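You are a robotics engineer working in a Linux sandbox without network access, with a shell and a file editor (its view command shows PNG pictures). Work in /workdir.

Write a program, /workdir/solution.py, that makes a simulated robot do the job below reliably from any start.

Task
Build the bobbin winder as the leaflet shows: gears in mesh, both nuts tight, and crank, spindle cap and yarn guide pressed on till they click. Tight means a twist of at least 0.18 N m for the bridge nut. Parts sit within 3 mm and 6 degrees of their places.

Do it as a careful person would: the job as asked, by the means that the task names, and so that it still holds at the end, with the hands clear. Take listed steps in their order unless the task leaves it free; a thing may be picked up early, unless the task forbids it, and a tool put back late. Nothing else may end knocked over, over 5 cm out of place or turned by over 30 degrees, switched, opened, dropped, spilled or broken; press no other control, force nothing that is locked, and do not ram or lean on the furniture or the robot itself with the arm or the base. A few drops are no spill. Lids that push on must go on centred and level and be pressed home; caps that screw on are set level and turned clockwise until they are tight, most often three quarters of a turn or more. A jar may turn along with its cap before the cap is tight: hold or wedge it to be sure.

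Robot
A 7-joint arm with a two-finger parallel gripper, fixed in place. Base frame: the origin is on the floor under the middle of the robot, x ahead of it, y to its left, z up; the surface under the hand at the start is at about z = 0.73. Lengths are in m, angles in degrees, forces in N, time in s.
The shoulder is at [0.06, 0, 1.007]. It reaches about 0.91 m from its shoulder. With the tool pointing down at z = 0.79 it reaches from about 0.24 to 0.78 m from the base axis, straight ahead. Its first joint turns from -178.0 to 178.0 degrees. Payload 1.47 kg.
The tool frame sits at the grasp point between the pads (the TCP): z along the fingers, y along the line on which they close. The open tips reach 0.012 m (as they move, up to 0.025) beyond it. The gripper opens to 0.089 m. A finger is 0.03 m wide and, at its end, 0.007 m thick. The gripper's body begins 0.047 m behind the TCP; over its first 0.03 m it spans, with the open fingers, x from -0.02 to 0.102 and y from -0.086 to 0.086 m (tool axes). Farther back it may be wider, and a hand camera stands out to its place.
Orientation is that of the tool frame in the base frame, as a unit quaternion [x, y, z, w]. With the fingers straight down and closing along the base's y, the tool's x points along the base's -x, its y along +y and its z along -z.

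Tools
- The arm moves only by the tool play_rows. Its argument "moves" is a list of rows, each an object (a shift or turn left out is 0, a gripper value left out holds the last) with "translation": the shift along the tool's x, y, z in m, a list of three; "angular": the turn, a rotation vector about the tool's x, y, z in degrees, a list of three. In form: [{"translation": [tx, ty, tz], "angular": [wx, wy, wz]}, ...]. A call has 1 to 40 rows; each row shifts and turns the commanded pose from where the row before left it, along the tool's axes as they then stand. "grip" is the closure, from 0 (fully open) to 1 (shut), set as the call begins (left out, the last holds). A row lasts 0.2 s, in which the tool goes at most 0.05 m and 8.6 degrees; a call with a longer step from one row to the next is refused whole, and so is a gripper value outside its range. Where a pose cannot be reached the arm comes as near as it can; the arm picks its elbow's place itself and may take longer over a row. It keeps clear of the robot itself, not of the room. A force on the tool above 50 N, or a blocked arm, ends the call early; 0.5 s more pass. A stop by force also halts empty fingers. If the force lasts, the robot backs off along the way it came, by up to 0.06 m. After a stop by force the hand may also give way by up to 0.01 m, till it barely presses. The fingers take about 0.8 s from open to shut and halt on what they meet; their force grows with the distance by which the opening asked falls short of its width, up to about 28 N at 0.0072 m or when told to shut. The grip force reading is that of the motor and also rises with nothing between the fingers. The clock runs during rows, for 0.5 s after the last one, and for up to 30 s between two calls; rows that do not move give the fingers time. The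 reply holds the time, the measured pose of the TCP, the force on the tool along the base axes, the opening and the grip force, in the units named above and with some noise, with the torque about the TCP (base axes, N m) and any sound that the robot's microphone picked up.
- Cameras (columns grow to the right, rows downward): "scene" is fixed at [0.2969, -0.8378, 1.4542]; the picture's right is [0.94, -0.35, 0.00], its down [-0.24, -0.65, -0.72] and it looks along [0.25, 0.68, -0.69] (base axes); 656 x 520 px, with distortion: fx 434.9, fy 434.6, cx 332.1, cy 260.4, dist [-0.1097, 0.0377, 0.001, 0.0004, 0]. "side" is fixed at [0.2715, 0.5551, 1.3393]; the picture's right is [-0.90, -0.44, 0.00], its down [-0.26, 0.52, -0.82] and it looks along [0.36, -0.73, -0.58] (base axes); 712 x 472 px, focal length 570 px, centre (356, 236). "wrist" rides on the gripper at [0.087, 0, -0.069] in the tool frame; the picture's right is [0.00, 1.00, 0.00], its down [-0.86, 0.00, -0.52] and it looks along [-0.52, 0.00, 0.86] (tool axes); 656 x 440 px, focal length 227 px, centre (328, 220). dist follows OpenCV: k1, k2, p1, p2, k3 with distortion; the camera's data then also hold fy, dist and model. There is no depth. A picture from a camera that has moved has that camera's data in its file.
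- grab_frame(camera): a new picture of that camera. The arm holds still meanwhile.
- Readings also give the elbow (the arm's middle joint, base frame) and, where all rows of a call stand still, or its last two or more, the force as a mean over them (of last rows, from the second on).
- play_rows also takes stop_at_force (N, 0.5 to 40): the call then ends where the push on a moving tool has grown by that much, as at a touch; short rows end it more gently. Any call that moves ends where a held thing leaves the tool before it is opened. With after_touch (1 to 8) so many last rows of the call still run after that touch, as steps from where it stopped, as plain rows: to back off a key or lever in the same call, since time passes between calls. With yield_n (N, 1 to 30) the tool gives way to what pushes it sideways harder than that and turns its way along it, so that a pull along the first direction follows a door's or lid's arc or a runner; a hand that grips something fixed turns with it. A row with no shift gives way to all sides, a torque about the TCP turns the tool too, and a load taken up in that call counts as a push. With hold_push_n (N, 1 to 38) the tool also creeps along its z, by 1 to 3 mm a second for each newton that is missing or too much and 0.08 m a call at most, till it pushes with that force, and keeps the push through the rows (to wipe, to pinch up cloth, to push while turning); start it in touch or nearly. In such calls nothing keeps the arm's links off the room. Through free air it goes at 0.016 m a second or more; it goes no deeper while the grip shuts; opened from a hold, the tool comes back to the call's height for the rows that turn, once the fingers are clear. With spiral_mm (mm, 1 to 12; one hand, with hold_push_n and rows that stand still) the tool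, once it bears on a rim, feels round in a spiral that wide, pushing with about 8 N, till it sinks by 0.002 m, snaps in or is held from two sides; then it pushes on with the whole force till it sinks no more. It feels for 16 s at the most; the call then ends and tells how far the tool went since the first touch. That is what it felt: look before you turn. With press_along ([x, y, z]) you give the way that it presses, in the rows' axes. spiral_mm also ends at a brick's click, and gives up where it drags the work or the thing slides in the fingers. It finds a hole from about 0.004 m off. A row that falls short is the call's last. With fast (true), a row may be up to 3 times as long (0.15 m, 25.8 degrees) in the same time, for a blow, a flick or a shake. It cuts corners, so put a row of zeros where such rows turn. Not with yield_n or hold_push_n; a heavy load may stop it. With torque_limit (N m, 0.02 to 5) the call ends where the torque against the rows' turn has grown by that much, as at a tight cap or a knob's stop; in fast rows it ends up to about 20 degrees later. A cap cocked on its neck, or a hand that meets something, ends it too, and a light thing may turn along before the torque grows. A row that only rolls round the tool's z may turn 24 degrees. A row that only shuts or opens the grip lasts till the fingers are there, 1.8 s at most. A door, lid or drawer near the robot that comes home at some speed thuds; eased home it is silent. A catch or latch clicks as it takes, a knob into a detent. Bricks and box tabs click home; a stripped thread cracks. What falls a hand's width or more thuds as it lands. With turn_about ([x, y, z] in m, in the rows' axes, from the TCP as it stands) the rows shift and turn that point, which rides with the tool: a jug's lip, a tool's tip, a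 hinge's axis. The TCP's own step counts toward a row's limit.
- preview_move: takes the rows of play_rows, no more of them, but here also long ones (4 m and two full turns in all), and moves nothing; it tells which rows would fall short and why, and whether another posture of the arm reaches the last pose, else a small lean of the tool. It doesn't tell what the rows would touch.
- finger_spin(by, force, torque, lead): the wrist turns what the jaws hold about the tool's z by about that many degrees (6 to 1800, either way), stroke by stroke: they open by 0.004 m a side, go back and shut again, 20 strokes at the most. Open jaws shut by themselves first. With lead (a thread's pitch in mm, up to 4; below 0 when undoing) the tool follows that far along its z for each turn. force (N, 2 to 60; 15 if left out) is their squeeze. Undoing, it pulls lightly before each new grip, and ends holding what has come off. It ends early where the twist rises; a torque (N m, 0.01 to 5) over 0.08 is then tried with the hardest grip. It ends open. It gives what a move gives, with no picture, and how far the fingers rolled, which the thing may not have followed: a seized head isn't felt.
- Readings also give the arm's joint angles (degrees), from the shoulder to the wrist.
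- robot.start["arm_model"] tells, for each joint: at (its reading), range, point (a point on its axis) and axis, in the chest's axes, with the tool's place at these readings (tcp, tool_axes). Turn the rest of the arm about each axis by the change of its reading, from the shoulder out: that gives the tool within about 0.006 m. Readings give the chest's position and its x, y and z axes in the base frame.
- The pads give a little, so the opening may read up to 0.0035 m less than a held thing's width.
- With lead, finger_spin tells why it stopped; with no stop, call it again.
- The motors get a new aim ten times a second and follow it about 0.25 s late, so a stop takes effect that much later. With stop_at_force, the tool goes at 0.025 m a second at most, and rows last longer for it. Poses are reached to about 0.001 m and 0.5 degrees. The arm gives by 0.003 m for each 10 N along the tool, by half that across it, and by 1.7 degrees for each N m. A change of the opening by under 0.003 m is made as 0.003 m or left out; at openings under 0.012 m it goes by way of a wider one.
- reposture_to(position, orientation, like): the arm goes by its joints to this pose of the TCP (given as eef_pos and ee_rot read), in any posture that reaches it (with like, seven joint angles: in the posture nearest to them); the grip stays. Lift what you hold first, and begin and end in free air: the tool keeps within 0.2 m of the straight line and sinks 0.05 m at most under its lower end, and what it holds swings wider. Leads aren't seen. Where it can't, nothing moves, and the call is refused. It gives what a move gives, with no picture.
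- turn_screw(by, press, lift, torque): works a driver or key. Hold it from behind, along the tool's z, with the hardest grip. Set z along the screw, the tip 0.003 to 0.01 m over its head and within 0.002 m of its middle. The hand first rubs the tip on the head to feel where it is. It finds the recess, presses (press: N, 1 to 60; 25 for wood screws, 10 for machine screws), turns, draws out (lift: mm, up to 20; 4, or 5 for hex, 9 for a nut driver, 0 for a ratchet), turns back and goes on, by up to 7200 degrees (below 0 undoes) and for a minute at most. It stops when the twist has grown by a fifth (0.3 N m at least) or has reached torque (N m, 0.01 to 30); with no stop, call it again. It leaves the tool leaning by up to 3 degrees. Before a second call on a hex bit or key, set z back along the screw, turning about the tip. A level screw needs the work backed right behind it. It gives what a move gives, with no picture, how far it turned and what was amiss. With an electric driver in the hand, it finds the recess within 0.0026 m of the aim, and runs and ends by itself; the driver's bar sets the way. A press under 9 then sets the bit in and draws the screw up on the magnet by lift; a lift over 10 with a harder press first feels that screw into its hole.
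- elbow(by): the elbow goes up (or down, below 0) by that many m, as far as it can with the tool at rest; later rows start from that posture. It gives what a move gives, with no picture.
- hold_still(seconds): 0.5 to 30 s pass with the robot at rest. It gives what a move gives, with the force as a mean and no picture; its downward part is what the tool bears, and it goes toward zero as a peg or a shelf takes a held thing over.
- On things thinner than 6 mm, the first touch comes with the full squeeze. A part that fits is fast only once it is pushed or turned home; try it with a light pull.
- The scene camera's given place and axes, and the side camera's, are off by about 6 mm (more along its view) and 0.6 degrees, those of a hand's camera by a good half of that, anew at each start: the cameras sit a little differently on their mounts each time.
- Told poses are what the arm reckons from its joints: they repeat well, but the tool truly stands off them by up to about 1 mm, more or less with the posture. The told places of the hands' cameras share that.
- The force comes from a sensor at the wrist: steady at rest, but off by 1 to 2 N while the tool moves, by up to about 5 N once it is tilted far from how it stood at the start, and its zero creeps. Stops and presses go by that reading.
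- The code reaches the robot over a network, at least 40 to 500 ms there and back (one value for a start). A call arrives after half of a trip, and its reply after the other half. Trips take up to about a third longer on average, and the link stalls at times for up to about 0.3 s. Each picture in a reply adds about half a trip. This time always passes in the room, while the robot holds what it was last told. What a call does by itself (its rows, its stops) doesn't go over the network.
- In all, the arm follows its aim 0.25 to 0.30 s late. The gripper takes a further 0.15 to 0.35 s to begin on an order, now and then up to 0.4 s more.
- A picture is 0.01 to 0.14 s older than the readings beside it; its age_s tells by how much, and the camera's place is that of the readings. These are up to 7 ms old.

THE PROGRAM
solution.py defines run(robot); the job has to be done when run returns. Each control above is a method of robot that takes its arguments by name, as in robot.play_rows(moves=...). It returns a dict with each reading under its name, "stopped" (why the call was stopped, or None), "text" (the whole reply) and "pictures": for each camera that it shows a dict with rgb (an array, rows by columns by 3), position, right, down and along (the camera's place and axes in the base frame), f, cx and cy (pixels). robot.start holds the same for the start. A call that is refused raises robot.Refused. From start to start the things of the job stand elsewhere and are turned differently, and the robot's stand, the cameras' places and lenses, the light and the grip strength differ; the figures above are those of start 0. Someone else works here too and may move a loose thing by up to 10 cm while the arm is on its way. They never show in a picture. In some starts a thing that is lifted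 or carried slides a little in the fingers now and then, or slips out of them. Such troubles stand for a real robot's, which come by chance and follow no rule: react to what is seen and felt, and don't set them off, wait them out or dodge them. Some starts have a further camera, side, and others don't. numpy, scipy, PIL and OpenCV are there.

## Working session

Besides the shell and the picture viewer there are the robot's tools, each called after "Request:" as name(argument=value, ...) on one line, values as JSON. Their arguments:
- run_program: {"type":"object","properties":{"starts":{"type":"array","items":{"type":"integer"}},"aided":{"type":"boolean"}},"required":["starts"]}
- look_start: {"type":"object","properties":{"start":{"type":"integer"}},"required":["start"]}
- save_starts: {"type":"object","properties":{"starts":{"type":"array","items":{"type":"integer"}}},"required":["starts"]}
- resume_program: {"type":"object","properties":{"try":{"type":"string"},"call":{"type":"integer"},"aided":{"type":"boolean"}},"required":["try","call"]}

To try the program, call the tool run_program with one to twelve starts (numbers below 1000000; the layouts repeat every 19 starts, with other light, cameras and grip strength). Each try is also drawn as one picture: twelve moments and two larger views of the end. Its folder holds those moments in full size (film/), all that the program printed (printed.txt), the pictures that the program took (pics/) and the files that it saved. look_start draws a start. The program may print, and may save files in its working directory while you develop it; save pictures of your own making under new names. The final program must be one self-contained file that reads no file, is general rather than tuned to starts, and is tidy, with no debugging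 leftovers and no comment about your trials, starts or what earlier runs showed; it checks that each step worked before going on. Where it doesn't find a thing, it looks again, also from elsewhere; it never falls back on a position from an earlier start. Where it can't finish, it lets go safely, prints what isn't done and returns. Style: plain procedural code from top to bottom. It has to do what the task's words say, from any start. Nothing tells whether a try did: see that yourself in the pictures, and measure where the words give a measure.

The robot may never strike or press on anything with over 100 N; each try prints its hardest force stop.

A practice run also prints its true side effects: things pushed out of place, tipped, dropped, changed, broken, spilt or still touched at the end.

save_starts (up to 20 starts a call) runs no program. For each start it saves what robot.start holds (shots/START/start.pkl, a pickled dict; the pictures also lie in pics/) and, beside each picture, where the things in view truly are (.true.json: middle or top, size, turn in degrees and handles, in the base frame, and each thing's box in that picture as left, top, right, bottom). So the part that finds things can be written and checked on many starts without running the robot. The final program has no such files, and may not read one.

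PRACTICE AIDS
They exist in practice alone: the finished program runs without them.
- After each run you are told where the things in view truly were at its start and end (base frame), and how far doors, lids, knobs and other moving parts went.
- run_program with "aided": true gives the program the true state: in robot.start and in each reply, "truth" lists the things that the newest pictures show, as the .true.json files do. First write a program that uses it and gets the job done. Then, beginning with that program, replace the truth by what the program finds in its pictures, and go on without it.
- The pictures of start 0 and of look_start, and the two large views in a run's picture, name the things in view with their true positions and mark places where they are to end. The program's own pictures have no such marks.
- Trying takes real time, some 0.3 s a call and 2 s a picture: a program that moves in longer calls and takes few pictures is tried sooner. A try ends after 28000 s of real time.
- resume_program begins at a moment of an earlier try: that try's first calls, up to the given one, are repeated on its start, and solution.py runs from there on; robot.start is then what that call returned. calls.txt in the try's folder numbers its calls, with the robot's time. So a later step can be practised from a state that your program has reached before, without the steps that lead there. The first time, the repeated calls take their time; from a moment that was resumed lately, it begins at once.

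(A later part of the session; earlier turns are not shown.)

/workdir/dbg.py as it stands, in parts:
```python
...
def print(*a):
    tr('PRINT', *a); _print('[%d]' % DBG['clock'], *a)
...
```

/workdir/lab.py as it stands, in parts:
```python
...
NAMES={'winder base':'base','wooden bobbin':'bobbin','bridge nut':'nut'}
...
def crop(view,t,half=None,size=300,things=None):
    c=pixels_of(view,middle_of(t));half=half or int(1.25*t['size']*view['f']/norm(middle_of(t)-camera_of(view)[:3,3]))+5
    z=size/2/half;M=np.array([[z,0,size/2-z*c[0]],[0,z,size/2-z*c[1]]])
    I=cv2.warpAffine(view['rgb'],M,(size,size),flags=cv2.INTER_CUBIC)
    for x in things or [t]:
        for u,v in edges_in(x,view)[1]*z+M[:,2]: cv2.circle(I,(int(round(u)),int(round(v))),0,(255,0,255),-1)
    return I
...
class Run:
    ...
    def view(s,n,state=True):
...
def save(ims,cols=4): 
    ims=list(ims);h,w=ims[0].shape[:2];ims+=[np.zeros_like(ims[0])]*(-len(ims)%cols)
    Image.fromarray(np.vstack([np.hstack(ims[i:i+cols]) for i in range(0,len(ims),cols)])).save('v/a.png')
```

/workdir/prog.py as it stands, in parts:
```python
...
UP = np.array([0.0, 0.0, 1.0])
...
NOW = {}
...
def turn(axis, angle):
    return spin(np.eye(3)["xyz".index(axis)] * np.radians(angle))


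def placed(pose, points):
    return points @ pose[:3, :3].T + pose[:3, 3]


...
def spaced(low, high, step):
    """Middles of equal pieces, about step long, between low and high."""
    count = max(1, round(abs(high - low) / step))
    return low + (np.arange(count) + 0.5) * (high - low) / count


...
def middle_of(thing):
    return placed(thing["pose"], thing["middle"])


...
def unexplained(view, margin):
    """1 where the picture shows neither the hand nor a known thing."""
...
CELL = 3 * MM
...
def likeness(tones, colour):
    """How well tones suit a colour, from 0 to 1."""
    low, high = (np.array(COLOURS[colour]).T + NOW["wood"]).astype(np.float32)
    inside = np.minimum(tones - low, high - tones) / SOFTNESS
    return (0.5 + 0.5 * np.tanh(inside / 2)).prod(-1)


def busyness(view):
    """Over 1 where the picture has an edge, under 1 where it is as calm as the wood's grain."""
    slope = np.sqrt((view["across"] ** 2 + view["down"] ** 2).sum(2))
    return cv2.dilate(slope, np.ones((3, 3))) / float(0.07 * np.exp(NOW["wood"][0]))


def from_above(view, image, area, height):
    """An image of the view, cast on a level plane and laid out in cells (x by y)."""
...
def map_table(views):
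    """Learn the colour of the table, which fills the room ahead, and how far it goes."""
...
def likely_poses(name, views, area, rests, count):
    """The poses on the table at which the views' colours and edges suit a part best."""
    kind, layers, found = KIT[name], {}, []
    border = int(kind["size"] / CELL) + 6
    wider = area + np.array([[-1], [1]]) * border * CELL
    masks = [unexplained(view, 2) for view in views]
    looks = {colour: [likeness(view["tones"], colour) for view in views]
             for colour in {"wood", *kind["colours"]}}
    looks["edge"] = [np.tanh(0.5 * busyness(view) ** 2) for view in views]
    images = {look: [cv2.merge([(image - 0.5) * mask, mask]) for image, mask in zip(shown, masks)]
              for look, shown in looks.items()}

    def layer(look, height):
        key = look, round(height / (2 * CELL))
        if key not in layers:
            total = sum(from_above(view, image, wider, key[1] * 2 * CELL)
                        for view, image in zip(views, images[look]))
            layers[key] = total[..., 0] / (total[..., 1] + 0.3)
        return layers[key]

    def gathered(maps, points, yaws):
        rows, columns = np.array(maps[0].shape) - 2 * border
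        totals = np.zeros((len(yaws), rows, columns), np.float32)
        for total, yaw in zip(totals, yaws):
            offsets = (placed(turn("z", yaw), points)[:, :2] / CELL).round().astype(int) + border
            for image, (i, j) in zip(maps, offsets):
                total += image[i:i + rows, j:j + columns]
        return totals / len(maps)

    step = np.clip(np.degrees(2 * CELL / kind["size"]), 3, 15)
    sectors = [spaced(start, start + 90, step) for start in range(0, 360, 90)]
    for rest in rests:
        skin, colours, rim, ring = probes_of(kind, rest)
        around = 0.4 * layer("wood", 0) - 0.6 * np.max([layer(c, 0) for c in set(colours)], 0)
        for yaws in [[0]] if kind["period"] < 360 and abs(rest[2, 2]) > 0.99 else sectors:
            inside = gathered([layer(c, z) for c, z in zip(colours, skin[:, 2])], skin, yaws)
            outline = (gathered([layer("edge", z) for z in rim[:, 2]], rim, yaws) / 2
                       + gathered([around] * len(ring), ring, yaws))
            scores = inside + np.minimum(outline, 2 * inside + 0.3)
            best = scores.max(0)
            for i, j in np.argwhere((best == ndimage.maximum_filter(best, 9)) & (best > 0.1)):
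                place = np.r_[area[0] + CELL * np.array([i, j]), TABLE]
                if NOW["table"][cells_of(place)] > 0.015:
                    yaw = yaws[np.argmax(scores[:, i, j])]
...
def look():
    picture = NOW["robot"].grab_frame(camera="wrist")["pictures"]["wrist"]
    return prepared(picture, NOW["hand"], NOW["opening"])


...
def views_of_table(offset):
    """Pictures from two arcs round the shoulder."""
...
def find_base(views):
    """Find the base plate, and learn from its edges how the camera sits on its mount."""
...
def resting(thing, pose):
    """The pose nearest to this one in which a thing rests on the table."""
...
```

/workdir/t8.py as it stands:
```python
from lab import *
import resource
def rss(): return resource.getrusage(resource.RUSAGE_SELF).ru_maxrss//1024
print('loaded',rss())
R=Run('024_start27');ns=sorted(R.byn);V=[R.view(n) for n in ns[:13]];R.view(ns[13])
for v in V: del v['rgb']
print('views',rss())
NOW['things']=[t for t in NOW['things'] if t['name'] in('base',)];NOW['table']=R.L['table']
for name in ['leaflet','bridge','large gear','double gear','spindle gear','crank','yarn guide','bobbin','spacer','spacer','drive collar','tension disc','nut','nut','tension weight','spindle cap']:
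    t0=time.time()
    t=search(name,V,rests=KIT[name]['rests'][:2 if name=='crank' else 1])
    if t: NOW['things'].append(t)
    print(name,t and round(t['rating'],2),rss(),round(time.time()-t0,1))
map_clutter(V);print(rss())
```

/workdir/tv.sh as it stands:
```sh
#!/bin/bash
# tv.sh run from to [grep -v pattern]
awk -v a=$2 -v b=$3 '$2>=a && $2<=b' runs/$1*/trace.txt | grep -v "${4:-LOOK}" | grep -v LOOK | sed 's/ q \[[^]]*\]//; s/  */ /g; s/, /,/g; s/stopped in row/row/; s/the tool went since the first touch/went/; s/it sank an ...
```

```bash
cd /workdir && W=190 ./tv.sh 024_start35 1472 1560 'IS_THERE' | grep -v "repo 0" | head -90
```

```text
 799 1472.4 . play 6 p [0.536,-0.1185,0.8565] F [0.3,-0.2,0.1] Tz 0.01 o 0.04 g 0.0 
 800 1472.4 FOLLOW_BASE -> True 0.70 err [ 0.8 1.2 -0.3] tilt 0 (0s)
 800 1472.4 RATING tension disc 0.68 1
 800 1472.4 IS_SEATED -> tension disc True err [0.9 1.2 0.5] tilt 0 (0s)
 800 1472.4 DO_STEP -> True (80s)
 800 1472.4 DO_STEP yarn guide
 800 1472.4 CHOOSE_PART -> (array([ 0.7431,-0.0644,0.7385]),'az 48 tilt 45',0.03,False) (3s)
 801 1476.3 . play 1 p [0.5355,-0.1185,0.8756] F [0.0,-0.5,0.0] Tz 0.02 o 0.04 g 0.0 
 802 1477.6 . play 1 grip=0.66 p [0.5358,-0.1185,0.8759] F [-0.1,-0.5,0.0] Tz 0.01 o 0.0299 g 0.1 
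 804 1481.2 . play 4 p [0.694,-0.1204,0.8236] F [-0.4,-0.7,1.0] Tz 0.03 o 0.0299 g 0.1 
 806 1483.3 . play 6 p [0.7188,-0.0912,0.7843] F [0.3,-1.0,1.0] Tz 0.1 o 0.0299 g 0.0 
 808 1486.4 . play 11 stop_a=4 p [0.7357,-0.0728,0.7594] F [-0.3,-0.9,1.0] Tz 0.04 o 0.0299 g 0.0 
 808 1486.4 FEEL_WAY -> short -0.6 (2s)
 809 1487.7 . play 1 grip=1.0 p [0.7356,-0.073,0.7592] F [-0.4,-0.8,1.0] Tz 0.04 o 0.0156 g 28.2 
 810 1489.2 . play 4 p [0.735,-0.0724,0.7888] F [-0.4,-0.9,0.8] Tz 0.04 o 0.0156 g 28.2 
 810 1489.2 THREAD_ON 
 811 1491.6 . play 2 p [0.7345,-0.0724,0.8391] F [-0.2,-0.5,0.8] Tz 0.04 o 0.0156 g 27.9 
 813 1496.7 . play 3 p [0.5968,-0.1388,0.8189] F [-0.5,-0.1,0.8] Tz -0.04 o 0.0156 g 27.2 
 815 1498.2 . play 3 p [0.5975,-0.1391,0.8041] F [-0.5,-0.7,0.8] Tz -0.06 o 0.0156 g 28.2 
 816 1499.8 . play 11 stop_a=4 p [0.5972,-0.139,0.7985] F [-0.5,-0.4,0.6] Tz -0.05 o 0.0156 g 28.2 row 5: touch
 816 1499.8 FEEL_WAY -> short 15.9 (4s)
 817 1501.1 . play 3 p [0.6002,-0.1381,0.8005] F [-0.6,-0.2,0.6] Tz -0.05 o 0.0156 g 28.5 
 818 1502.2 . play 10 stop_a=4 p [0.6003,-0.1383,0.8003] F [-0.6,0.1,1.2] Tz -0.04 o 0.0156 g 28.2 row 3: touch
 818 1502.2 FEEL_WAY -> short 17.7 (4s)
 819 1503.5 . play 3 p [0.5991,-0.1363,0.8012] F [-0.3,-0.1,0.6] Tz -0.01 o 0.0156 g 28.0 
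 820 1504.8 . play 10 stop_a=4 p [0.5991,-0.1362,0.8] F [-0.3,-0.1,0.9] Tz -0.02 o 0.0156 g 27.9 row 3: touch
 820 1504.8 FEEL_WAY -> short 17.4 (4s)
 821 1506.1 . play 3 p [0.5966,-0.1363,0.8018] F [-0.4,-0.1,0.9] Tz -0.03 o 0.0156 g 27.4 
 822 1507.4 . play 10 stop_a=4 p [0.5968,-0.1363,0.8001] F [-0.6,0.2,1.3] Tz -0.02 o 0.0156 g 27.7 row 3: touch
 822 1507.4 FEEL_WAY -> short 17.5 (4s)
 823 1508.6 . play 3 p [0.5948,-0.1369,0.8011] F [-0.5,-0.2,0.8] Tz -0.04 o 0.0156 g 27.9 
 824 1509.9 . play 10 stop_a=4 p [0.5949,-0.1373,0.8001] F [-0.6,-0.5,1.6] Tz -0.05 o 0.0156 g 27.9 row 3: touch
 824 1509.9 FEEL_WAY -> short 17.5 (4s)
 825 1511.2 . play 3 p [0.5947,-0.1392,0.8012] F [-0.7,-0.2,0.6] Tz -0.05 o 0.0156 g 28.1 
 826 1512.5 . play 10 stop_a=4 p [0.5954,-0.1404,0.8001] F [-0.5,-0.1,1.6] Tz -0.03 o 0.0156 g 27.8 row 4: touch
 826 1512.5 FEEL_WAY -> short 17.5 (5s)
 827 1513.8 . play 3 p [0.5958,-0.1407,0.8013] F [-0.3,-0.1,0.7] Tz -0.01 o 0.0156 g 27.7 
 828 1515.0 . play 10 stop_a=4 p [0.5957,-0.141,0.8004] F [-0.8,-0.4,1.4] Tz -0.05 o 0.0156 g 28.4 row 3: touch
 828 1515.0 FEEL_WAY -> short 17.8 (3s)
 829 1516.3 . play 3 p [0.5993,-0.1404,0.8016] F [-0.7,-0.3,0.5] Tz -0.06 o 0.0156 g 27.9 
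 830 1517.6 . play 10 stop_a=4 p [0.5993,-0.1404,0.8001] F [-0.7,-0.3,1.6] Tz -0.03 o 0.0156 g 28.1 row 3: touch
 830 1517.6 FEEL_WAY -> short 17.5 (4s)
 831 1518.8 . play 3 p [0.6001,-0.139,0.8011] F [-0.4,-0.1,0.5] Tz -0.03 o 0.0156 g 27.9 
 831 1518.8 PRINT Beginning again: the yarn guide doesn't go home.
 831 1518.8 GET_CLEAR 
 832 1520.3 . play 4 p [0.6001,-0.139,0.8011] F [-0.4,-0.2,0.5] Tz -0.04 o 0.0156 g 28.2 
 833 1522.0 . play 5 stop_a=15 p [0.6,-0.1388,0.8141] F [-0.7,0.1,0.6] Tz -0.05 o 0.0156 g 27.7 
 833 1522.0 FEEL_WAY -> short -0.0 (2s)
 833 1522.0 SET_DOWN 
 834 1523.5 . play 1 p [0.5996,-0.1392,0.8346] F [-0.5,-0.6,0.5] Tz -0.05 o 0.0156 g 28.0 
 836 1527.8 . play 4 p [0.4172,-0.3043,0.7812] F [-11.4,14.2,39.3] Tz -0.71 o 0.0156 g 28.4 
 837 1528.9 . play 23 stop_a=3 p [0.4173,-0.3056,0.7811] F [-1.2,0.0,4.5] Tz -0.07 o 0.0156 g 27.5 row 2: touch
 837 1528.9 FEEL_WAY -> short 41.6 (1s)
 837 1528.9 PRINT While getting clear: something lies where the yarn guide was to be set down.
 838 1530.4 . play 4 p [0.4173,-0.3056,0.7812] F [-1.5,0.2,4.8] Tz -0.09 o 0.0156 g 27.4 
 839 1532.7 . play 8 stop_a=15 p [0.4175,-0.3046,0.8064] F [0.0,-0.4,0.7] Tz 0.02 o 0.0156 g 27.8 
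 839 1532.7 FEEL_WAY -> short 0.4 (2s)
 839 1532.7 SET_DOWN 
 840 1534.4 . play 1 p [0.4175,-0.3046,0.8263] F [-0.6,-0.2,1.0] Tz -0.06 o 0.0156 g 28.2 
 842 1537.0 . play 4 p [0.4272,-0.4031,0.7834] F [0.0,-0.8,0.6] Tz 0.12 o 0.0156 g 27.3 stops so far: 1,the hardest at 52 N / row 3: the force on the tool passed its limit at 52 N (the readi
 843 1538.1 . play 25 stop_a=3 p [0.4274,-0.4029,0.7834] F [-0.1,-0.3,1.7] Tz 0.09 o 0.0156 g 27.8 stops so far: 1,the hardest at 52 N / row 2: touch
 843 1538.1 FEEL_WAY -> short 44.2 (1s)
 843 1538.1 PRINT While getting clear: something lies where the yarn guide was to be set down.
 844 1539.6 . play 4 p [0.4274,-0.4029,0.7834] F [-0.3,-0.1,1.5] Tz 0.06 o 0.0156 g 28.0 stops so far: 1,the hardest at 52 N
 845 1541.7 . play 7 stop_a=15 p [0.4272,-0.4033,0.8062] F [-0.3,-0.8,0.2] Tz 0.08 o 0.0156 g 27.6 stops so far: 1,the hardest at 52 N
 845 1541.7 FEEL_WAY -> short 0.2 (2s)
 845 1541.7 SET_DOWN 
 846 1543.5 . play 1 p [0.4273,-0.4022,0.8258] F [-0.5,-0.4,0.4] Tz 0.03 o 0.0156 g 28.1 stops so far: 1,the hardest at 52 N
 848 1546.1 . play 4 p [0.3552,-0.4967,0.7814] F [-4.4,9.5,31.2] Tz -0.44 o 0.0156 g 28.1 stops so far: 1,the hardest at 52 N
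 849 1547.1 . play 24 stop_a=3 p [0.3557,-0.4973,0.7818] F [-0.4,0.7,3.5] Tz 0.02 o 0.0156 g 27.9 stops so far: 1,the hardest at 52 N / row 2: touch
 849 1547.1 FEEL_WAY -> short 42.8 (1s)
 849 1547.1 PRINT While getting clear: something lies where the yarn guide was to be set down.
 849 1547.1 TAKE_STOCK []
 850 1549.0 . play 5 p [0.3553,-0.4967,0.979] F [-0.1,-0.9,-0.2] Tz 0.12 o 0.0156 g 27.8 stops so far: 1,the hardest at 52 N
 851 1550.9 . play 1 grip=0.0 p [0.3553,-0.4971,0.9795] F [-0.2,-0.7,0.2] Tz 0.09 o 0.0888 g 0.1 heard: thud / stops so far: 1,the hardest at 52 N
 853 1555.8 . play 3 p [0.268,0.3189,0.9808] F [-0.4,-0.4,0.9] Tz 0.0 o 0.0888 g 0.0 stops so far: 1,the hardest at 52 N
 856 1559.3 . play 3 p [0.404,0.1613,0.98] F [0.4,-0.6,0.7] Tz 0.06 o 0.0888 g 0.0 stops so far: 1,the hardest at 52 N
```

```bash
cd /workdir && W=190 ./tv.sh 024_start35 1196 1212 'IS_THERE' | grep -v "repo 0" | head -12; W=190 ./tv.sh 024_start35 1300 1354 '\. ' | grep -v IS_THERE| tail -12; for d in runs/024_start{27,28,29,30,32,34}; do awk '/DO_STEP bobbin/{f=1} /DO_STEP spindle cap/{f=0} f&&/THREAD_ON/{g=1} f&&g&&/FEEL_WAY/{printf "%s ",$6} END{print ""}' $d/trace.txt; done;  for d in runs/024_start{27,28,29,30,32,34,35} runs/019_start{19,21,23}; do awk '/DO_STEP yarn/{f=1} /DO_STEP tension weight/{f=0} f&&/THREAD_ON/{g=1} f&&g&&/FEEL_WAY/{printf "%s ",$6} END{print ""}' $d/trace.txt; done; grep "LOOK" runs/024_start35/trace.txt | grep err | sed 's/  */ /g' | tail -8; cat > t9.py <<'EOF'
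from lab import *
R=Run('024_start35');ims=[]
for n in (617,814):
    v=R.view(n);t=NOW['held'];print([x for x in v['truth'] if NAMES.get(x['name'],x['name'])==t['name']],middle_of(t))
    ims.append(crop(v,t,size=500,half=110,things=[t,NOW['base']]))
save(ims,2)
EOF
python t9.py
```

```text
 622 1196.5 . play 22 stop_a=15 p [0.5635,-0.0297,0.9725] F [0.0,-0.4,0.0] Tz 0.0 o 0.0396 g 27.0 
 622 1196.5 FEEL_WAY -> short -0.7 (9s)
 622 1196.5 SET_DOWN 
 623 1197.6 . play 1 p [0.5632,-0.0297,0.9919] F [0.2,0.2,-0.4] Tz 0.01 o 0.0396 g 27.1 
 625 1201.5 . play 7 p [0.3879,-0.3089,0.83] F [0.0,-0.4,0.3] Tz 0.01 o 0.0396 g 26.9 
 626 1205.3 . play 16 stop_a=3 p [0.3878,-0.309,0.802] F [0.0,-0.2,-0.2] Tz 0.01 o 0.0396 g 27.5 
 626 1205.3 FEEL_WAY -> short -0.7 (4s)
 626 1205.3 LET_GO 
 627 1206.6 . play 1 grip=0.46 p [0.3878,-0.309,0.802] F [0.1,0.0,-0.1] Tz 0.01 o 0.0481 g 0.1 
 628 1208.5 . play 6 p [0.3873,-0.3092,0.8626] F [0.0,-0.4,0.0] Tz 0.0 o 0.0481 g 0.2 
 628 1208.5 TAKE_STOCK []
 629 1209.9 . play 3 p [0.3884,-0.3096,0.9795] F [0.7,-0.3,-0.2] Tz 0.0 o 0.0481 g 0.0 
 706 1312.5 SEARCH -> bobbin 0.81 [ 0.3368 -0.3293 0.763 ] (1s)
 706 1312.5 TAKE_STOCK -> ([],[-3.9,0.1,4.4,-0.2,0.2,0.0]) (42s)
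 706 1312.5 CHOOSE_PART -> (array([ 0.3368,-0.3293,0.763 ]),'az -45 tilt 0',0.054,False) (0s)
 716 1329.6 FEEL_WAY -> short 0.1 (2s)
 718 1333.1 THREAD_ON 
 725 1349.7 FEEL_WAY -> short 4.0 (20s)
 725 1349.7 LET_GO 
 728 1353.1 FOLLOW_BASE -> True 0.62 err [ 0.8 1.2 -0.3] tilt 0 (0s)
 728 1353.1 RATING bobbin 0.77 1
 728 1353.1 DO_STEP -> True (272s)
 728 1353.1 DO_STEP spindle cap
 728 1353.1 CHOOSE_PART -> (array([ 0.4959,-0.2519,0.739 ]),'az -29 tilt 0',0.036,False) (2s)
4.1 
3.9 
70.4 2.1 
70.5 1.1 
3.7 
70.4 2.3 
4.9 5.5 
5.0 5.6 
4.2 5.2 
5.2 5.4 
5.2 6.2 
4.5 5.3 
15.9 17.7 17.4 17.5 17.5 17.5 17.8 17.5 -0.0 41.6 0.4 44.2 0.2 42.8 0.6 -1.4 2.9 0.4 4.1 5.7 
4.9 5.4 
17.7 5.0 6.4 
1.7 6.1 
 890 1596.3 LOOK -> (132, 'err [-157.5 131.5 219.4] tilt 89') (1s)
 893 1599.8 LOOK -> (133, 'err [-39.4 -89.8 220.2] tilt 89') (1s)
 896 1604.3 LOOK -> (134, 'err [159.1 100.4 219.4] tilt 89') (1s)
 899 1608.9 LOOK -> (135, 'err [260.7 354.9 219.7] tilt 89') (1s)
 902 1611.8 LOOK -> (136, 'err [243. 627. 219.4] tilt 89') (0s)
 905 1614.8 LOOK -> (137, 'err [112.5 869.5 218.4] tilt 89') (1s)
 991 1754.5 LOOK -> (156, 'err [1.4 1.2 0.5] tilt 1') (1s)
1026 1810.4 LOOK -> (161, 'err [ 0.1 1. -1.6] tilt 0') (1s)
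[{'name': 'wooden bobbin', 'centre': [0.564, -0.03, 0.94], 'size': [0.04, 0.04, 0.066], 'yaw': 150.0, 'tilt': 1, 'foot_top_z': [0.906, 0.973]}] [ 0.5646 -0.03    0.9344]
[{'name': 'yarn guide', 'centre': [0.591, -0.119, 0.808], 'size': [0.018, 0.018, 0.066], 'yaw': -64.0, 'tilt': 1, 'foot_top_z': [0.775, 0.841]}] [ 0.5915 -0.1189  0.8084]
```

View /workdir/v/a.png

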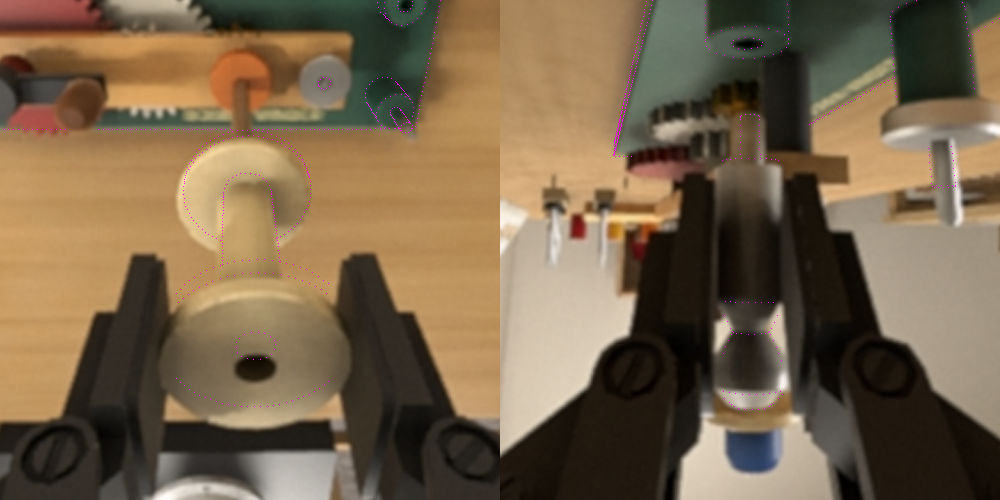

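```bash
cd /workdir && W=230 ./tv.sh 024_start32 320 402 'IS_THERE' | grep -v "repo 0" | head -50; grep "LOOK" runs/024_start32/trace.txt | grep err | sed 's/  */ /g' | head -9; grep FOLLOW_BASE runs/024_start32/trace.txt | sed 's/  */ /g; s/FOLLOW_BASE -> //; s/tilt.*//' | tr '\n' '|'
```

```text
 159 322.3 . play 4 p [0.5622,-0.0706,0.8693] F [-0.1,0.6,0.5] Tz 0.01 o 0.018 g 28.0 
 161 324.6 . play 3 p [0.5633,-0.0708,0.8555] F [-0.1,0.5,0.5] Tz 0.02 o 0.018 g 27.8 
 162 326.2 . play 3 p [0.5626,-0.0713,0.8545] F [0.0,0.6,0.5] Tz 0.01 o 0.018 g 28.1 
 163 333.3 . play 31 stop_a=4 p [0.5627,-0.0715,0.7877] F [-0.1,0.6,0.8] Tz 0.01 o 0.018 g 27.9 row 31: touch
 163 333.3 FEEL_WAY -> short 3.8 (14s)
 163 333.3 LET_GO 
 164 335.0 . play 1 grip=0.71 p [0.5627,-0.0715,0.7877] F [0.2,0.5,0.5] Tz 0.02 o 0.0258 g 0.0 
 165 337.2 . play 6 p [0.5621,-0.0711,0.8476] F [0.1,0.5,0.3] Tz 0.02 o 0.0258 g 0.0 
 166 337.2 FOLLOW_BASE -> True 0.68 err [-0.5 1.1 -0.3] tilt 0 (0s)
 166 337.2 RATING spacer 0.42 1
 166 337.2 IS_SEATED -> spacer True err [-1.4 0.1 0. ] tilt 0 (0s)
 166 337.2 DO_STEP -> True (59s)
 166 337.2 DO_STEP bridge
 166 337.2 CHOOSE_PART -> (array([0.6693,0.0488,0.735 ]),'az 90 tilt 0',0.05,False) (0s)
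 167 340.2 . play 2 p [0.5619,-0.0712,0.9225] F [0.0,0.5,0.2] Tz 0.01 o 0.0258 g 0.1 
 168 341.8 . play 1 grip=0.44 p [0.5622,-0.0712,0.9226] F [0.1,0.6,0.3] Tz 0.02 o 0.05 g 0.1 
 170 345.4 . play 4 p [0.6696,0.0478,0.8462] F [0.2,0.4,0.3] Tz 0.0 o 0.05 g 0.1 
 172 348.4 . play 6 p [0.6694,0.0488,0.7907] F [0.0,0.6,0.2] Tz 0.02 o 0.05 g 0.1 
 174 350.8 . play 3 p [0.6688,0.0467,0.7906] F [0.2,0.3,0.3] Tz 0.01 o 0.05 g 0.1 
 175 354.1 . play 11 stop_a=4 p [0.6685,0.0484,0.7554] F [0.2,0.4,0.5] Tz 0.01 o 0.05 g 0.0 
 175 354.1 FEEL_WAY -> short -0.4 (3s)
 176 356.4 . play 1 grip=1.0 p [0.6683,0.0481,0.7555] F [-0.3,0.6,0.9] Tz -0.04 o 0.036 g 27.9 
 177 358.6 . play 5 p [0.6685,0.0485,0.7855] F [0.1,0.7,-0.4] Tz 0.01 o 0.036 g 27.8 
 177 358.6 THREAD_ON 
 178 361.4 . play 4 p [0.6691,0.0491,0.9251] F [0.0,0.4,-0.3] Tz 0.02 o 0.036 g 28.1 
 180 365.5 . play 3 p [0.5629,0.0389,0.9272] F [0.1,0.6,-0.2] Tz 0.01 o 0.036 g 27.5 
 182 368.1 . play 4 p [0.5621,0.0386,0.9114] F [0.2,0.3,-0.2] Tz 0.01 o 0.036 g 27.8 
 183 377.4 . play 40 stop_a=4 p [0.5618,0.0384,0.8126] F [1.8,-0.3,-0.8] Tz -0.07 o 0.036 g 27.9 row 40: touch
 183 377.4 FEEL_WAY -> short 13.1 (16s)
 184 395.9 . play 5 hold_p=8 spiral=5 p [0.5624,0.0359,0.8001] F [0.3,-0.1,8.1] Tz 0.51 o 0.0364 g 27.3 went: [0.0004,-0.0025,-0.0033]
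 185 397.5 . play 3 p [0.562,0.036,0.8001] F [1.2,0.7,4.9] Tz -0.01 o 0.036 g 27.8 
 186 399.4 . play 3 stop_a=4 p [0.5623,0.036,0.8001] F [-0.2,0.9,7.0] Tz -0.13 o 0.036 g 27.7 
 186 399.4 FEEL_WAY -> short 0.6 (9s)
 186 399.4 PRINT Beginning again: the bridge doesn't go home.
 186 399.4 GET_CLEAR 
 187 401.2 . play 4 p [0.5623,0.0359,0.8001] F [-0.3,0.8,7.1] Tz -0.12 o 0.036 g 28.1 
 54 95.9 LOOK -> (15, 'err [-0.7 1.3 -0.8] tilt 0') (2s)
 94 184.9 LOOK -> (21, 'err [-1. 1.1 0.1] tilt 0') (2s)
 114 224.7 LOOK -> (25, 'err [-0.9 0.7 0.9] tilt 0') (2s)
 137 272.1 LOOK -> (29, 'err [-1. -0.6 0.1] tilt 0') (1s)
 160 322.3 LOOK -> (33, 'err [-0.8 -0.5 -0.6] tilt 0') (1s)
 181 365.5 LOOK -> (37, 'err [-0.1 0. -0.3] tilt 0') (2s)
 256 533.2 LOOK -> (51, 'err [0. 0.2 0.5] tilt 0') (2s)
 295 617.5 LOOK -> (57, 'err [-0.9 0.2 0. ] tilt 0') (2s)
 418 926.3 LOOK -> (75, 'err [-0.2 1.2 -0.1] tilt 0') (2s)
 60 110.1 True 0.71 err [-0.5 1.1 -0.3] | 100 197.8 True 0.75 err [-0.5 1.1 -0.3] | 121 240.2 True 0.65 err [-0.5 1.1 -0.3] | 146 292.8 True 0.63 err [-0.5 1.1 -0.3] | 166 337.2 True 0.68 err [-0.5 1.1 -0.3] | 223 468.8 True 0.69 (0s)| 263 552.8 True 0.66 err [-0.8 -0.8 -0.3] | 300 626.5 True 0.65 err [-0.6 0.9 -0.3] | 303 631.0 True 0.64 err [-0.6 0.9 -0.3] | 390 870.3 True 0.66 (0s)| 427 943.4 True 0.70 err [-0.7 1.1 -0.3] | 431 949.4 True 0.73 err [-0.7 1.1 -0.3] | 625 1363.2 True 0.64 err [-0.7 1.1 -0.3] | 629 1371.2 True 0.64 err [-0.7 1.1 -0.3] | 659 1444.1 True 0.70 err [-0.7 1.1 -0.3] | 679 1488.2 True 0.68 err [-0.7 1.1 -0.3] | 699 1528.3 True 0.69 err [-0.7 1.1 -0.3] | 704 1535.4 True 0.72 err [-0.7 1.1 -0.3] | 750 1630.6 True 0.64 (0s)| 787 1721.2 True 0.76 err [-1. 1.1 -0.3] | 808 1766.4 True 0.55 err [-1.6 0.1 -0.3] | 813 1774.9 True 0.74 err [-2.4 1. -0.3] | 840 1828.6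 True 0.72 err [-0.3 1.1 -0.3] |
```

```bash
cd /workdir && W=200 ./tv.sh 024_start29 575 640 'IS_THERE' | grep -v "repo 0" | head -50;  grep FOLLOW_BASE runs/024_start35/trace.txt | sed 's/  */ /g; s/FOLLOW_BASE -> //; s/tilt.*//' | tr '\n' '|'
```

```text
 250 582.6 . fing 0 p [0.6135,0.0944,0.8161] F [0.8,-0.7,0.5] Tz 0.01 o 0.0384 g 0.0 fingers rolled: 47.0 / strokes: 2 / stopped: the twist at the wrist rose to the torque asked for
 251 584.0 . play 2 p [0.6135,0.0944,0.8161] F [0.8,-0.4,0.3] Tz 0.01 o 0.0384 g 0.1 
 252 586.4 . play 7 p [0.6135,0.0952,0.8764] F [0.8,-0.3,0.1] Tz 0.0 o 0.0384 g 0.1 
 252 586.4 TIGHTEN -> None (382s)
 252 586.4 DO_STEP -> True (434s)
 252 586.4 DO_STEP nut
 252 586.4 CHOOSE_PART -> (array([ 0.4052,-0.3444,0.736 ]),'az 44 tilt 0',0.04,False) (1s)
 253 589.4 . play 2 p [0.6135,0.095,0.952] F [0.9,-0.4,1.0] Tz 0.0 o 0.0384 g 0.1 
 254 590.9 . play 1 grip=0.55 p [0.613,0.0951,0.9514] F [0.7,-0.2,0.6] Tz 0.0 o 0.0384 g 0.1 
 256 594.8 . play 5 p [0.4068,-0.3432,0.8475] F [0.9,-0.1,0.2] Tz 0.0 o 0.0384 g 0.0 
 258 597.8 . play 6 p [0.4045,-0.3441,0.7923] F [0.7,-0.3,0.6] Tz 0.01 o 0.0384 g 0.1 
 260 601.8 . play 11 stop_a=4 p [0.4045,-0.3445,0.7572] F [0.8,-0.4,0.3] Tz 0.01 o 0.0384 g 0.0 
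 260 601.8 FEEL_WAY -> short -0.0 (2s)
 261 603.6 . play 1 grip=1.0 p [0.4045,-0.3446,0.7574] F [0.9,-0.1,0.7] Tz 0.01 o 0.032 g 28.1 
 261 603.6 PRINT Beginning again: the fingers didn't get hold of the nut.
 261 603.6 GET_CLEAR 
 262 605.4 . play 4 p [0.4045,-0.3446,0.7574] F [0.8,-0.4,0.8] Tz 0.01 o 0.032 g 27.7 
 263 607.0 . play 1 grip=0.55 p [0.4045,-0.3446,0.7574] F [0.8,-0.4,0.5] Tz 0.01 o 0.0396 g 0.1 
 264 609.2 . play 6 p [0.4047,-0.3449,0.807] F [1.0,-0.1,0.5] Tz 0.01 o 0.0396 g 0.1 
 264 609.2 TAKE_STOCK ['nut']
 265 611.4 . play 5 p [0.4038,-0.3435,0.9802] F [0.5,-0.1,0.0] Tz 0.01 o 0.0396 g 0.1 
 266 613.8 . play 1 grip=0.0 p [0.4039,-0.344,0.9798] F [0.5,-0.3,0.4] Tz 0.0 o 0.0888 g 0.1 
 268 618.7 . play 3 p [0.2672,0.319,0.9801] F [1.2,0.4,0.8] Tz 0.04 o 0.0888 g 0.0 
 271 623.2 . play 3 p [0.4041,0.1603,0.9802] F [1.0,-0.1,0.9] Tz 0.03 o 0.0888 g 0.0 
 274 627.5 . play 3 p [0.4371,-0.0457,0.9802] F [0.9,-0.9,0.7] Tz 0.05 o 0.0888 g 0.0 
 277 631.7 . play 3 p [0.3552,-0.2387,0.9801] F [1.0,-0.8,1.1] Tz 0.01 o 0.0888 g 0.0 
 280 636.5 . play 3 p [0.5343,-0.4132,0.9805] F [0.8,-1.1,0.9] Tz 0.03 o 0.0888 g 0.1 
 75 137.5 True 0.71 (0s)| 107 190.7 True 0.63 err [ 0.8 1.2 -0.3] | 132 231.6 True 0.66 err [ 0.8 1.2 -0.3] | 159 273.8 True 0.60 err [ 0.8 1.2 -0.3] | 182 314.3 True 0.58 err [ 0.8 1.2 -0.3] | 207 363.2 True 0.62 err [ 0.8 1.2 -0.3] | 230 404.7 True 0.64 err [ 0.8 1.2 -0.3] | 250 441.3 True 0.59 err [ 0.8 1.2 -0.3] | 253 444.5 True 0.57 err [ 0.8 1.2 -0.3] | 340 660.9 True 0.62 err [ 0.8 1.2 -0.3] | 344 665.4 True 0.60 err [ 0.8 1.2 -0.3] | 545 1025.1 True 0.57 err [ 0.8 1.2 -0.3] | 550 1032.1 True 0.62 err [ 0.8 1.2 -0.3] | 583 1098.5 True 0.63 err [ 0.8 1.2 -0.3] | 657 1243.0 True 0.65 (0s)| 695 1295.9 True 0.64 (0s)| 728 1353.1 True 0.62 err [ 0.8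 1.2 -0.3] | 750 1386.8 True 0.62 err [ 0.8 1.2 -0.3] | 755 1392.4 True 0.67 err [ 0.8 1.2 -0.3] | 800 1472.4 True 0.70 err [ 0.8 1.2 -0.3] | 878 1582.2 True 0.65 (0s)| 905 1614.8 True 0.62 (0s)| 947 1674.4 True 0.63 (0s)| 997 1762.9 True 0.57 err [ 0.8 1.2 -0.3] |1002 1769.5 True 0.67 err [ 0.8 1.2 -0.3] |1032 1819.7 True 0.67 err [ 0.8 1.2 -0.3] |
```

```bash
cd /workdir && for f in runs/01[89]*/trace.txt runs/024*/trace.txt; do grep -n "slipped out" $f | cut -d: -f1 | while read n; do echo "== $f"; head -$n $f | grep -v "LOOK\|IS_THERE\|THREAD_ON\|SET_DOWN" | tail -6 | sed 's/ q \[[^]]*\]//; s/  */ /g; s/, /,/g; s/F \[[^]]*\] Tz [^ ]* //' | cut -c1-170; tail -n +$n $f | grep -m1 "SEARCH ->" | sed 's/  */ /g'; done; done; grep -h "SEARCH ->" runs/024_start29/trace.txt | sed 's/  */ /g' | grep "nut\|disc"
```

```text
== runs/019_start22/trace.txt
 51 112.1 . play 1 grip=1.0 p [0.3977,0.0839,0.7809] o 0.0181 g 27.7 
 52 112.1 MARKS_IN_HAND -> double gear n 102 miss 0.89 err [-0.4 -0.1 -0.5] tilt 0 (0s)
 53 114.3 . play 5 p [0.3977,0.0843,0.8105] o 0.0181 g 27.9 
 54 115.7 . play 1 p [0.397,0.0841,0.8415] o 0.0181 g 28.2 
 55 117.2 . repo 0 p [0.4789,0.0603,0.8489] o 0.0 g 22.5 stopped: the held thing left the tool
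 55 117.2 PRINT Beginning again: the double gear slipped out of the fingers.
 99 180.4 SEARCH -> double gear 0.67 [0.4585 0.0801 0.7485] (3s)
== runs/019_start23/trace.txt
 948 1751.2 . play 1 grip=1.0 p [0.759,-0.4388,0.7583] o 0.0315 g 27.2 
 949 1751.2 MARKS_IN_HAND -> tension disc n 87 miss 0.74 err [-1.9 -0.8 0.5] tilt 0 (0s)
 950 1752.9 . play 4 p [0.7591,-0.4386,0.7876] o 0.0315 g 27.9 
 951 1754.4 . play 2 p [0.7594,-0.4393,0.8636] o 0.0315 g 27.8 
 952 1756.1 . repo 0 p [0.7272,-0.4639,0.8469] o 0.0 g 22.3 heard: thud / stopped: the held thing left the tool
 952 1756.1 PRINT Beginning again: the tension disc slipped out of the fingers.
 987 1805.0 SEARCH -> tension disc 0.78 [ 0.7713 -0.4943 0.7345] (0s)
== runs/019_start24/trace.txt
 301 604.7 . play 11 stop_a=4 p [0.5307,-0.2458,0.7566] o 0.04 g 0.1 
 301 604.7 FEEL_WAY -> short -0.6 (1s)
 302 606.3 . play 1 grip=1.0 p [0.5307,-0.2457,0.7567] o 0.026 g 28.2 
 303 606.3 MARKS_IN_HAND -> nut n 61 miss 0.44 err [-0.2 0.3 0. ] tilt 0 (0s)
 304 608.5 . play 5 p [0.5306,-0.2457,0.7874] o 0.0 g 23.0 stopped in row 5: the held thing left the tool
 304 608.5 PRINT Beginning again: the nut slipped out of the fingers.
 348 672.2 SEARCH -> nut 0.88 [ 0.5236 -0.2414 0.736 ] (1s)
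== runs/024_start29/trace.txt
 525 1150.1 FEEL_WAY -> short 0.9 (2s)
 526 1152.2 . play 1 grip=1.0 p [0.3305,-0.4906,0.7584] o 0.024 g 28.3 
 527 1154.0 . play 4 p [0.3308,-0.4906,0.7886] o 0.024 g 27.3 
 528 1157.2 . play 4 p [0.3305,-0.4903,0.9397] o 0.024 g 27.7 
 529 1161.1 . repo 0 p [0.5253,-0.3065,0.9408] o 0.0 g 22.9 heard: thud / stopped: the held thing left the tool
 529 1161.1 PRINT Beginning again: the crank slipped out of the fingers.
 573 1232.1 SEARCH -> crank 0.69 [ 0.5671 -0.2254 0.75 ] (2s)
== runs/024_start32/trace.txt
 272 571.6 . play 3 p [0.5504,-0.2924,0.7918] o 0.0405 g 0.0 
 273 574.8 . play 11 stop_a=4 p [0.5505,-0.2907,0.7578] o 0.0405 g 0.0 
 273 574.8 FEEL_WAY -> short 0.5 (2s)
 274 576.4 . play 1 grip=1.0 p [0.5505,-0.2908,0.758] o 0.0255 g 27.7 
 275 578.7 . play 4 p [0.5507,-0.2908,0.7884] o 0.0 g 20.2 stopped in row 4: the held thing left the tool
 275 578.7 PRINT Beginning again: the nut slipped out of the fingers.
 402 892.7 SEARCH -> nut 0.88 [ 0.5486 -0.2926 0.736 ] (1s)
 40 57.6 SEARCH -> tension disc 0.79 [ 0.4029 -0.3465 0.7345] (7s)
 40 57.6 SEARCH -> nut 0.68 [ 0.558 -0.3804 0.736 ] (8s)
 40 57.6 SEARCH -> nut 0.67 [ 0.4052 -0.3444 0.736 ] (7s)
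 305 677.1 SEARCH -> nut 0.78 [ 0.5301 -0.2126 0.736 ] (1s)
```

```bash
cd /workdir
cp -r src src_024
python - <<'EOF'
import re
p='src/3_search.py';s=open(p).read()
old=s[s.index('    masks = [unexplained(view, 2) for view in views]\n    looks'):s.index('    step = np.clip(np.degrees(2 * CELL')]
new='''    masks = [unexplained(view, 2) for view in views]
    looks = {colour: [likeness(view["tones"], colour) for view in views]
             for colour in {"wood", *kind["colours"]}}
    looks["edge"] = [np.tanh(0.5 * busyness(view) ** 2) for view in views]

    def layer(look, height):
        """How much the views have that look at that height, from -100 to 100."""
        key = look, round(height / (2 * CELL))
        if key not in layers:
            total = sum(from_above(view, cv2.merge([(image - 0.5) * mask, mask]), wider,
                                   key[1] * 2 * CELL)
                        for view, image, mask in zip(views, looks[look], masks))
            layers[key] = np.round(200 * total[..., 0] / (total[..., 1] + 0.3)).astype(np.int8)
        return layers[key]

    def gathered(maps, points, yaws):
        rows, columns = np.array(maps[0].shape) - 2 * border
        totals = np.zeros((len(yaws), rows, columns), np.int16)
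        for total, yaw in zip(totals, yaws):
            offsets = (placed(turn("z", yaw), points)[:, :2] / CELL).round().astype(int) + border
            for image, (i, j) in zip(maps, offsets):
                total += image[i:i + rows, j:j + columns]
        return totals / np.float32(200 * len(maps))

'''
s=s.replace(old,new)
s=s.replace('''    sectors = [spaced(start, start + 90, step) for start in range(0, 360, 90)]''','''    sectors = [spaced(start, start + 60, step) for start in range(0, 360, 60)]''')
s=s.replace('''        around = 0.4 * layer("wood", 0) - 0.6 * np.max([layer(c, 0) for c in set(colours)], 0)
''','''        around = 0.4 * layer("wood", 0) - 0.6 * np.max([layer(c, 0) for c in set(colours)], 0)
        around = around.round().astype(np.int8)
''')
open(p,'w').write(s)
EOF
cat > build.sh <<'EOF'
#!/bin/bash
cd /workdir
cat src/*.py > prog.py
if [ "$1" = dbg ]; then cat prog.py dbg.py $2 > solution.py; else cp prog.py solution.py; fi
python -m py_compile solution.py && wc -l solution.py
EOF
cat > exp_survey.py <<'EOF'

def do_step(step):
    views = views_of_table(0)
    map_table(views)
    find_base(views)
    look()
    return False
def get_clear(): pass
EOF
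export OMP_NUM_THREADS=1 OPENBLAS_NUM_THREADS=1; python t8.py && ./build.sh dbg exp_survey.py
```

```text
loaded 90
views 260
leaflet 0.5 382 6.7
bridge 0.76 382 2.1
large gear 0.63 382 2.0
double gear 0.62 382 1.9
spindle gear 0.53 382 2.4
crank 0.64 382 2.3
yarn guide 0.75 382 1.8
bobbin 0.74 382 1.0
spacer 0.78 382 1.0
spacer 0.75 382 1.0
drive collar 0.79 382 0.8
tension disc 0.75 382 0.8
nut 0.77 382 0.9
nut 0.76 382 0.9
tension weight 0.66 382 0.9
spindle cap 0.7 382 0.9
382
1808 solution.py
```

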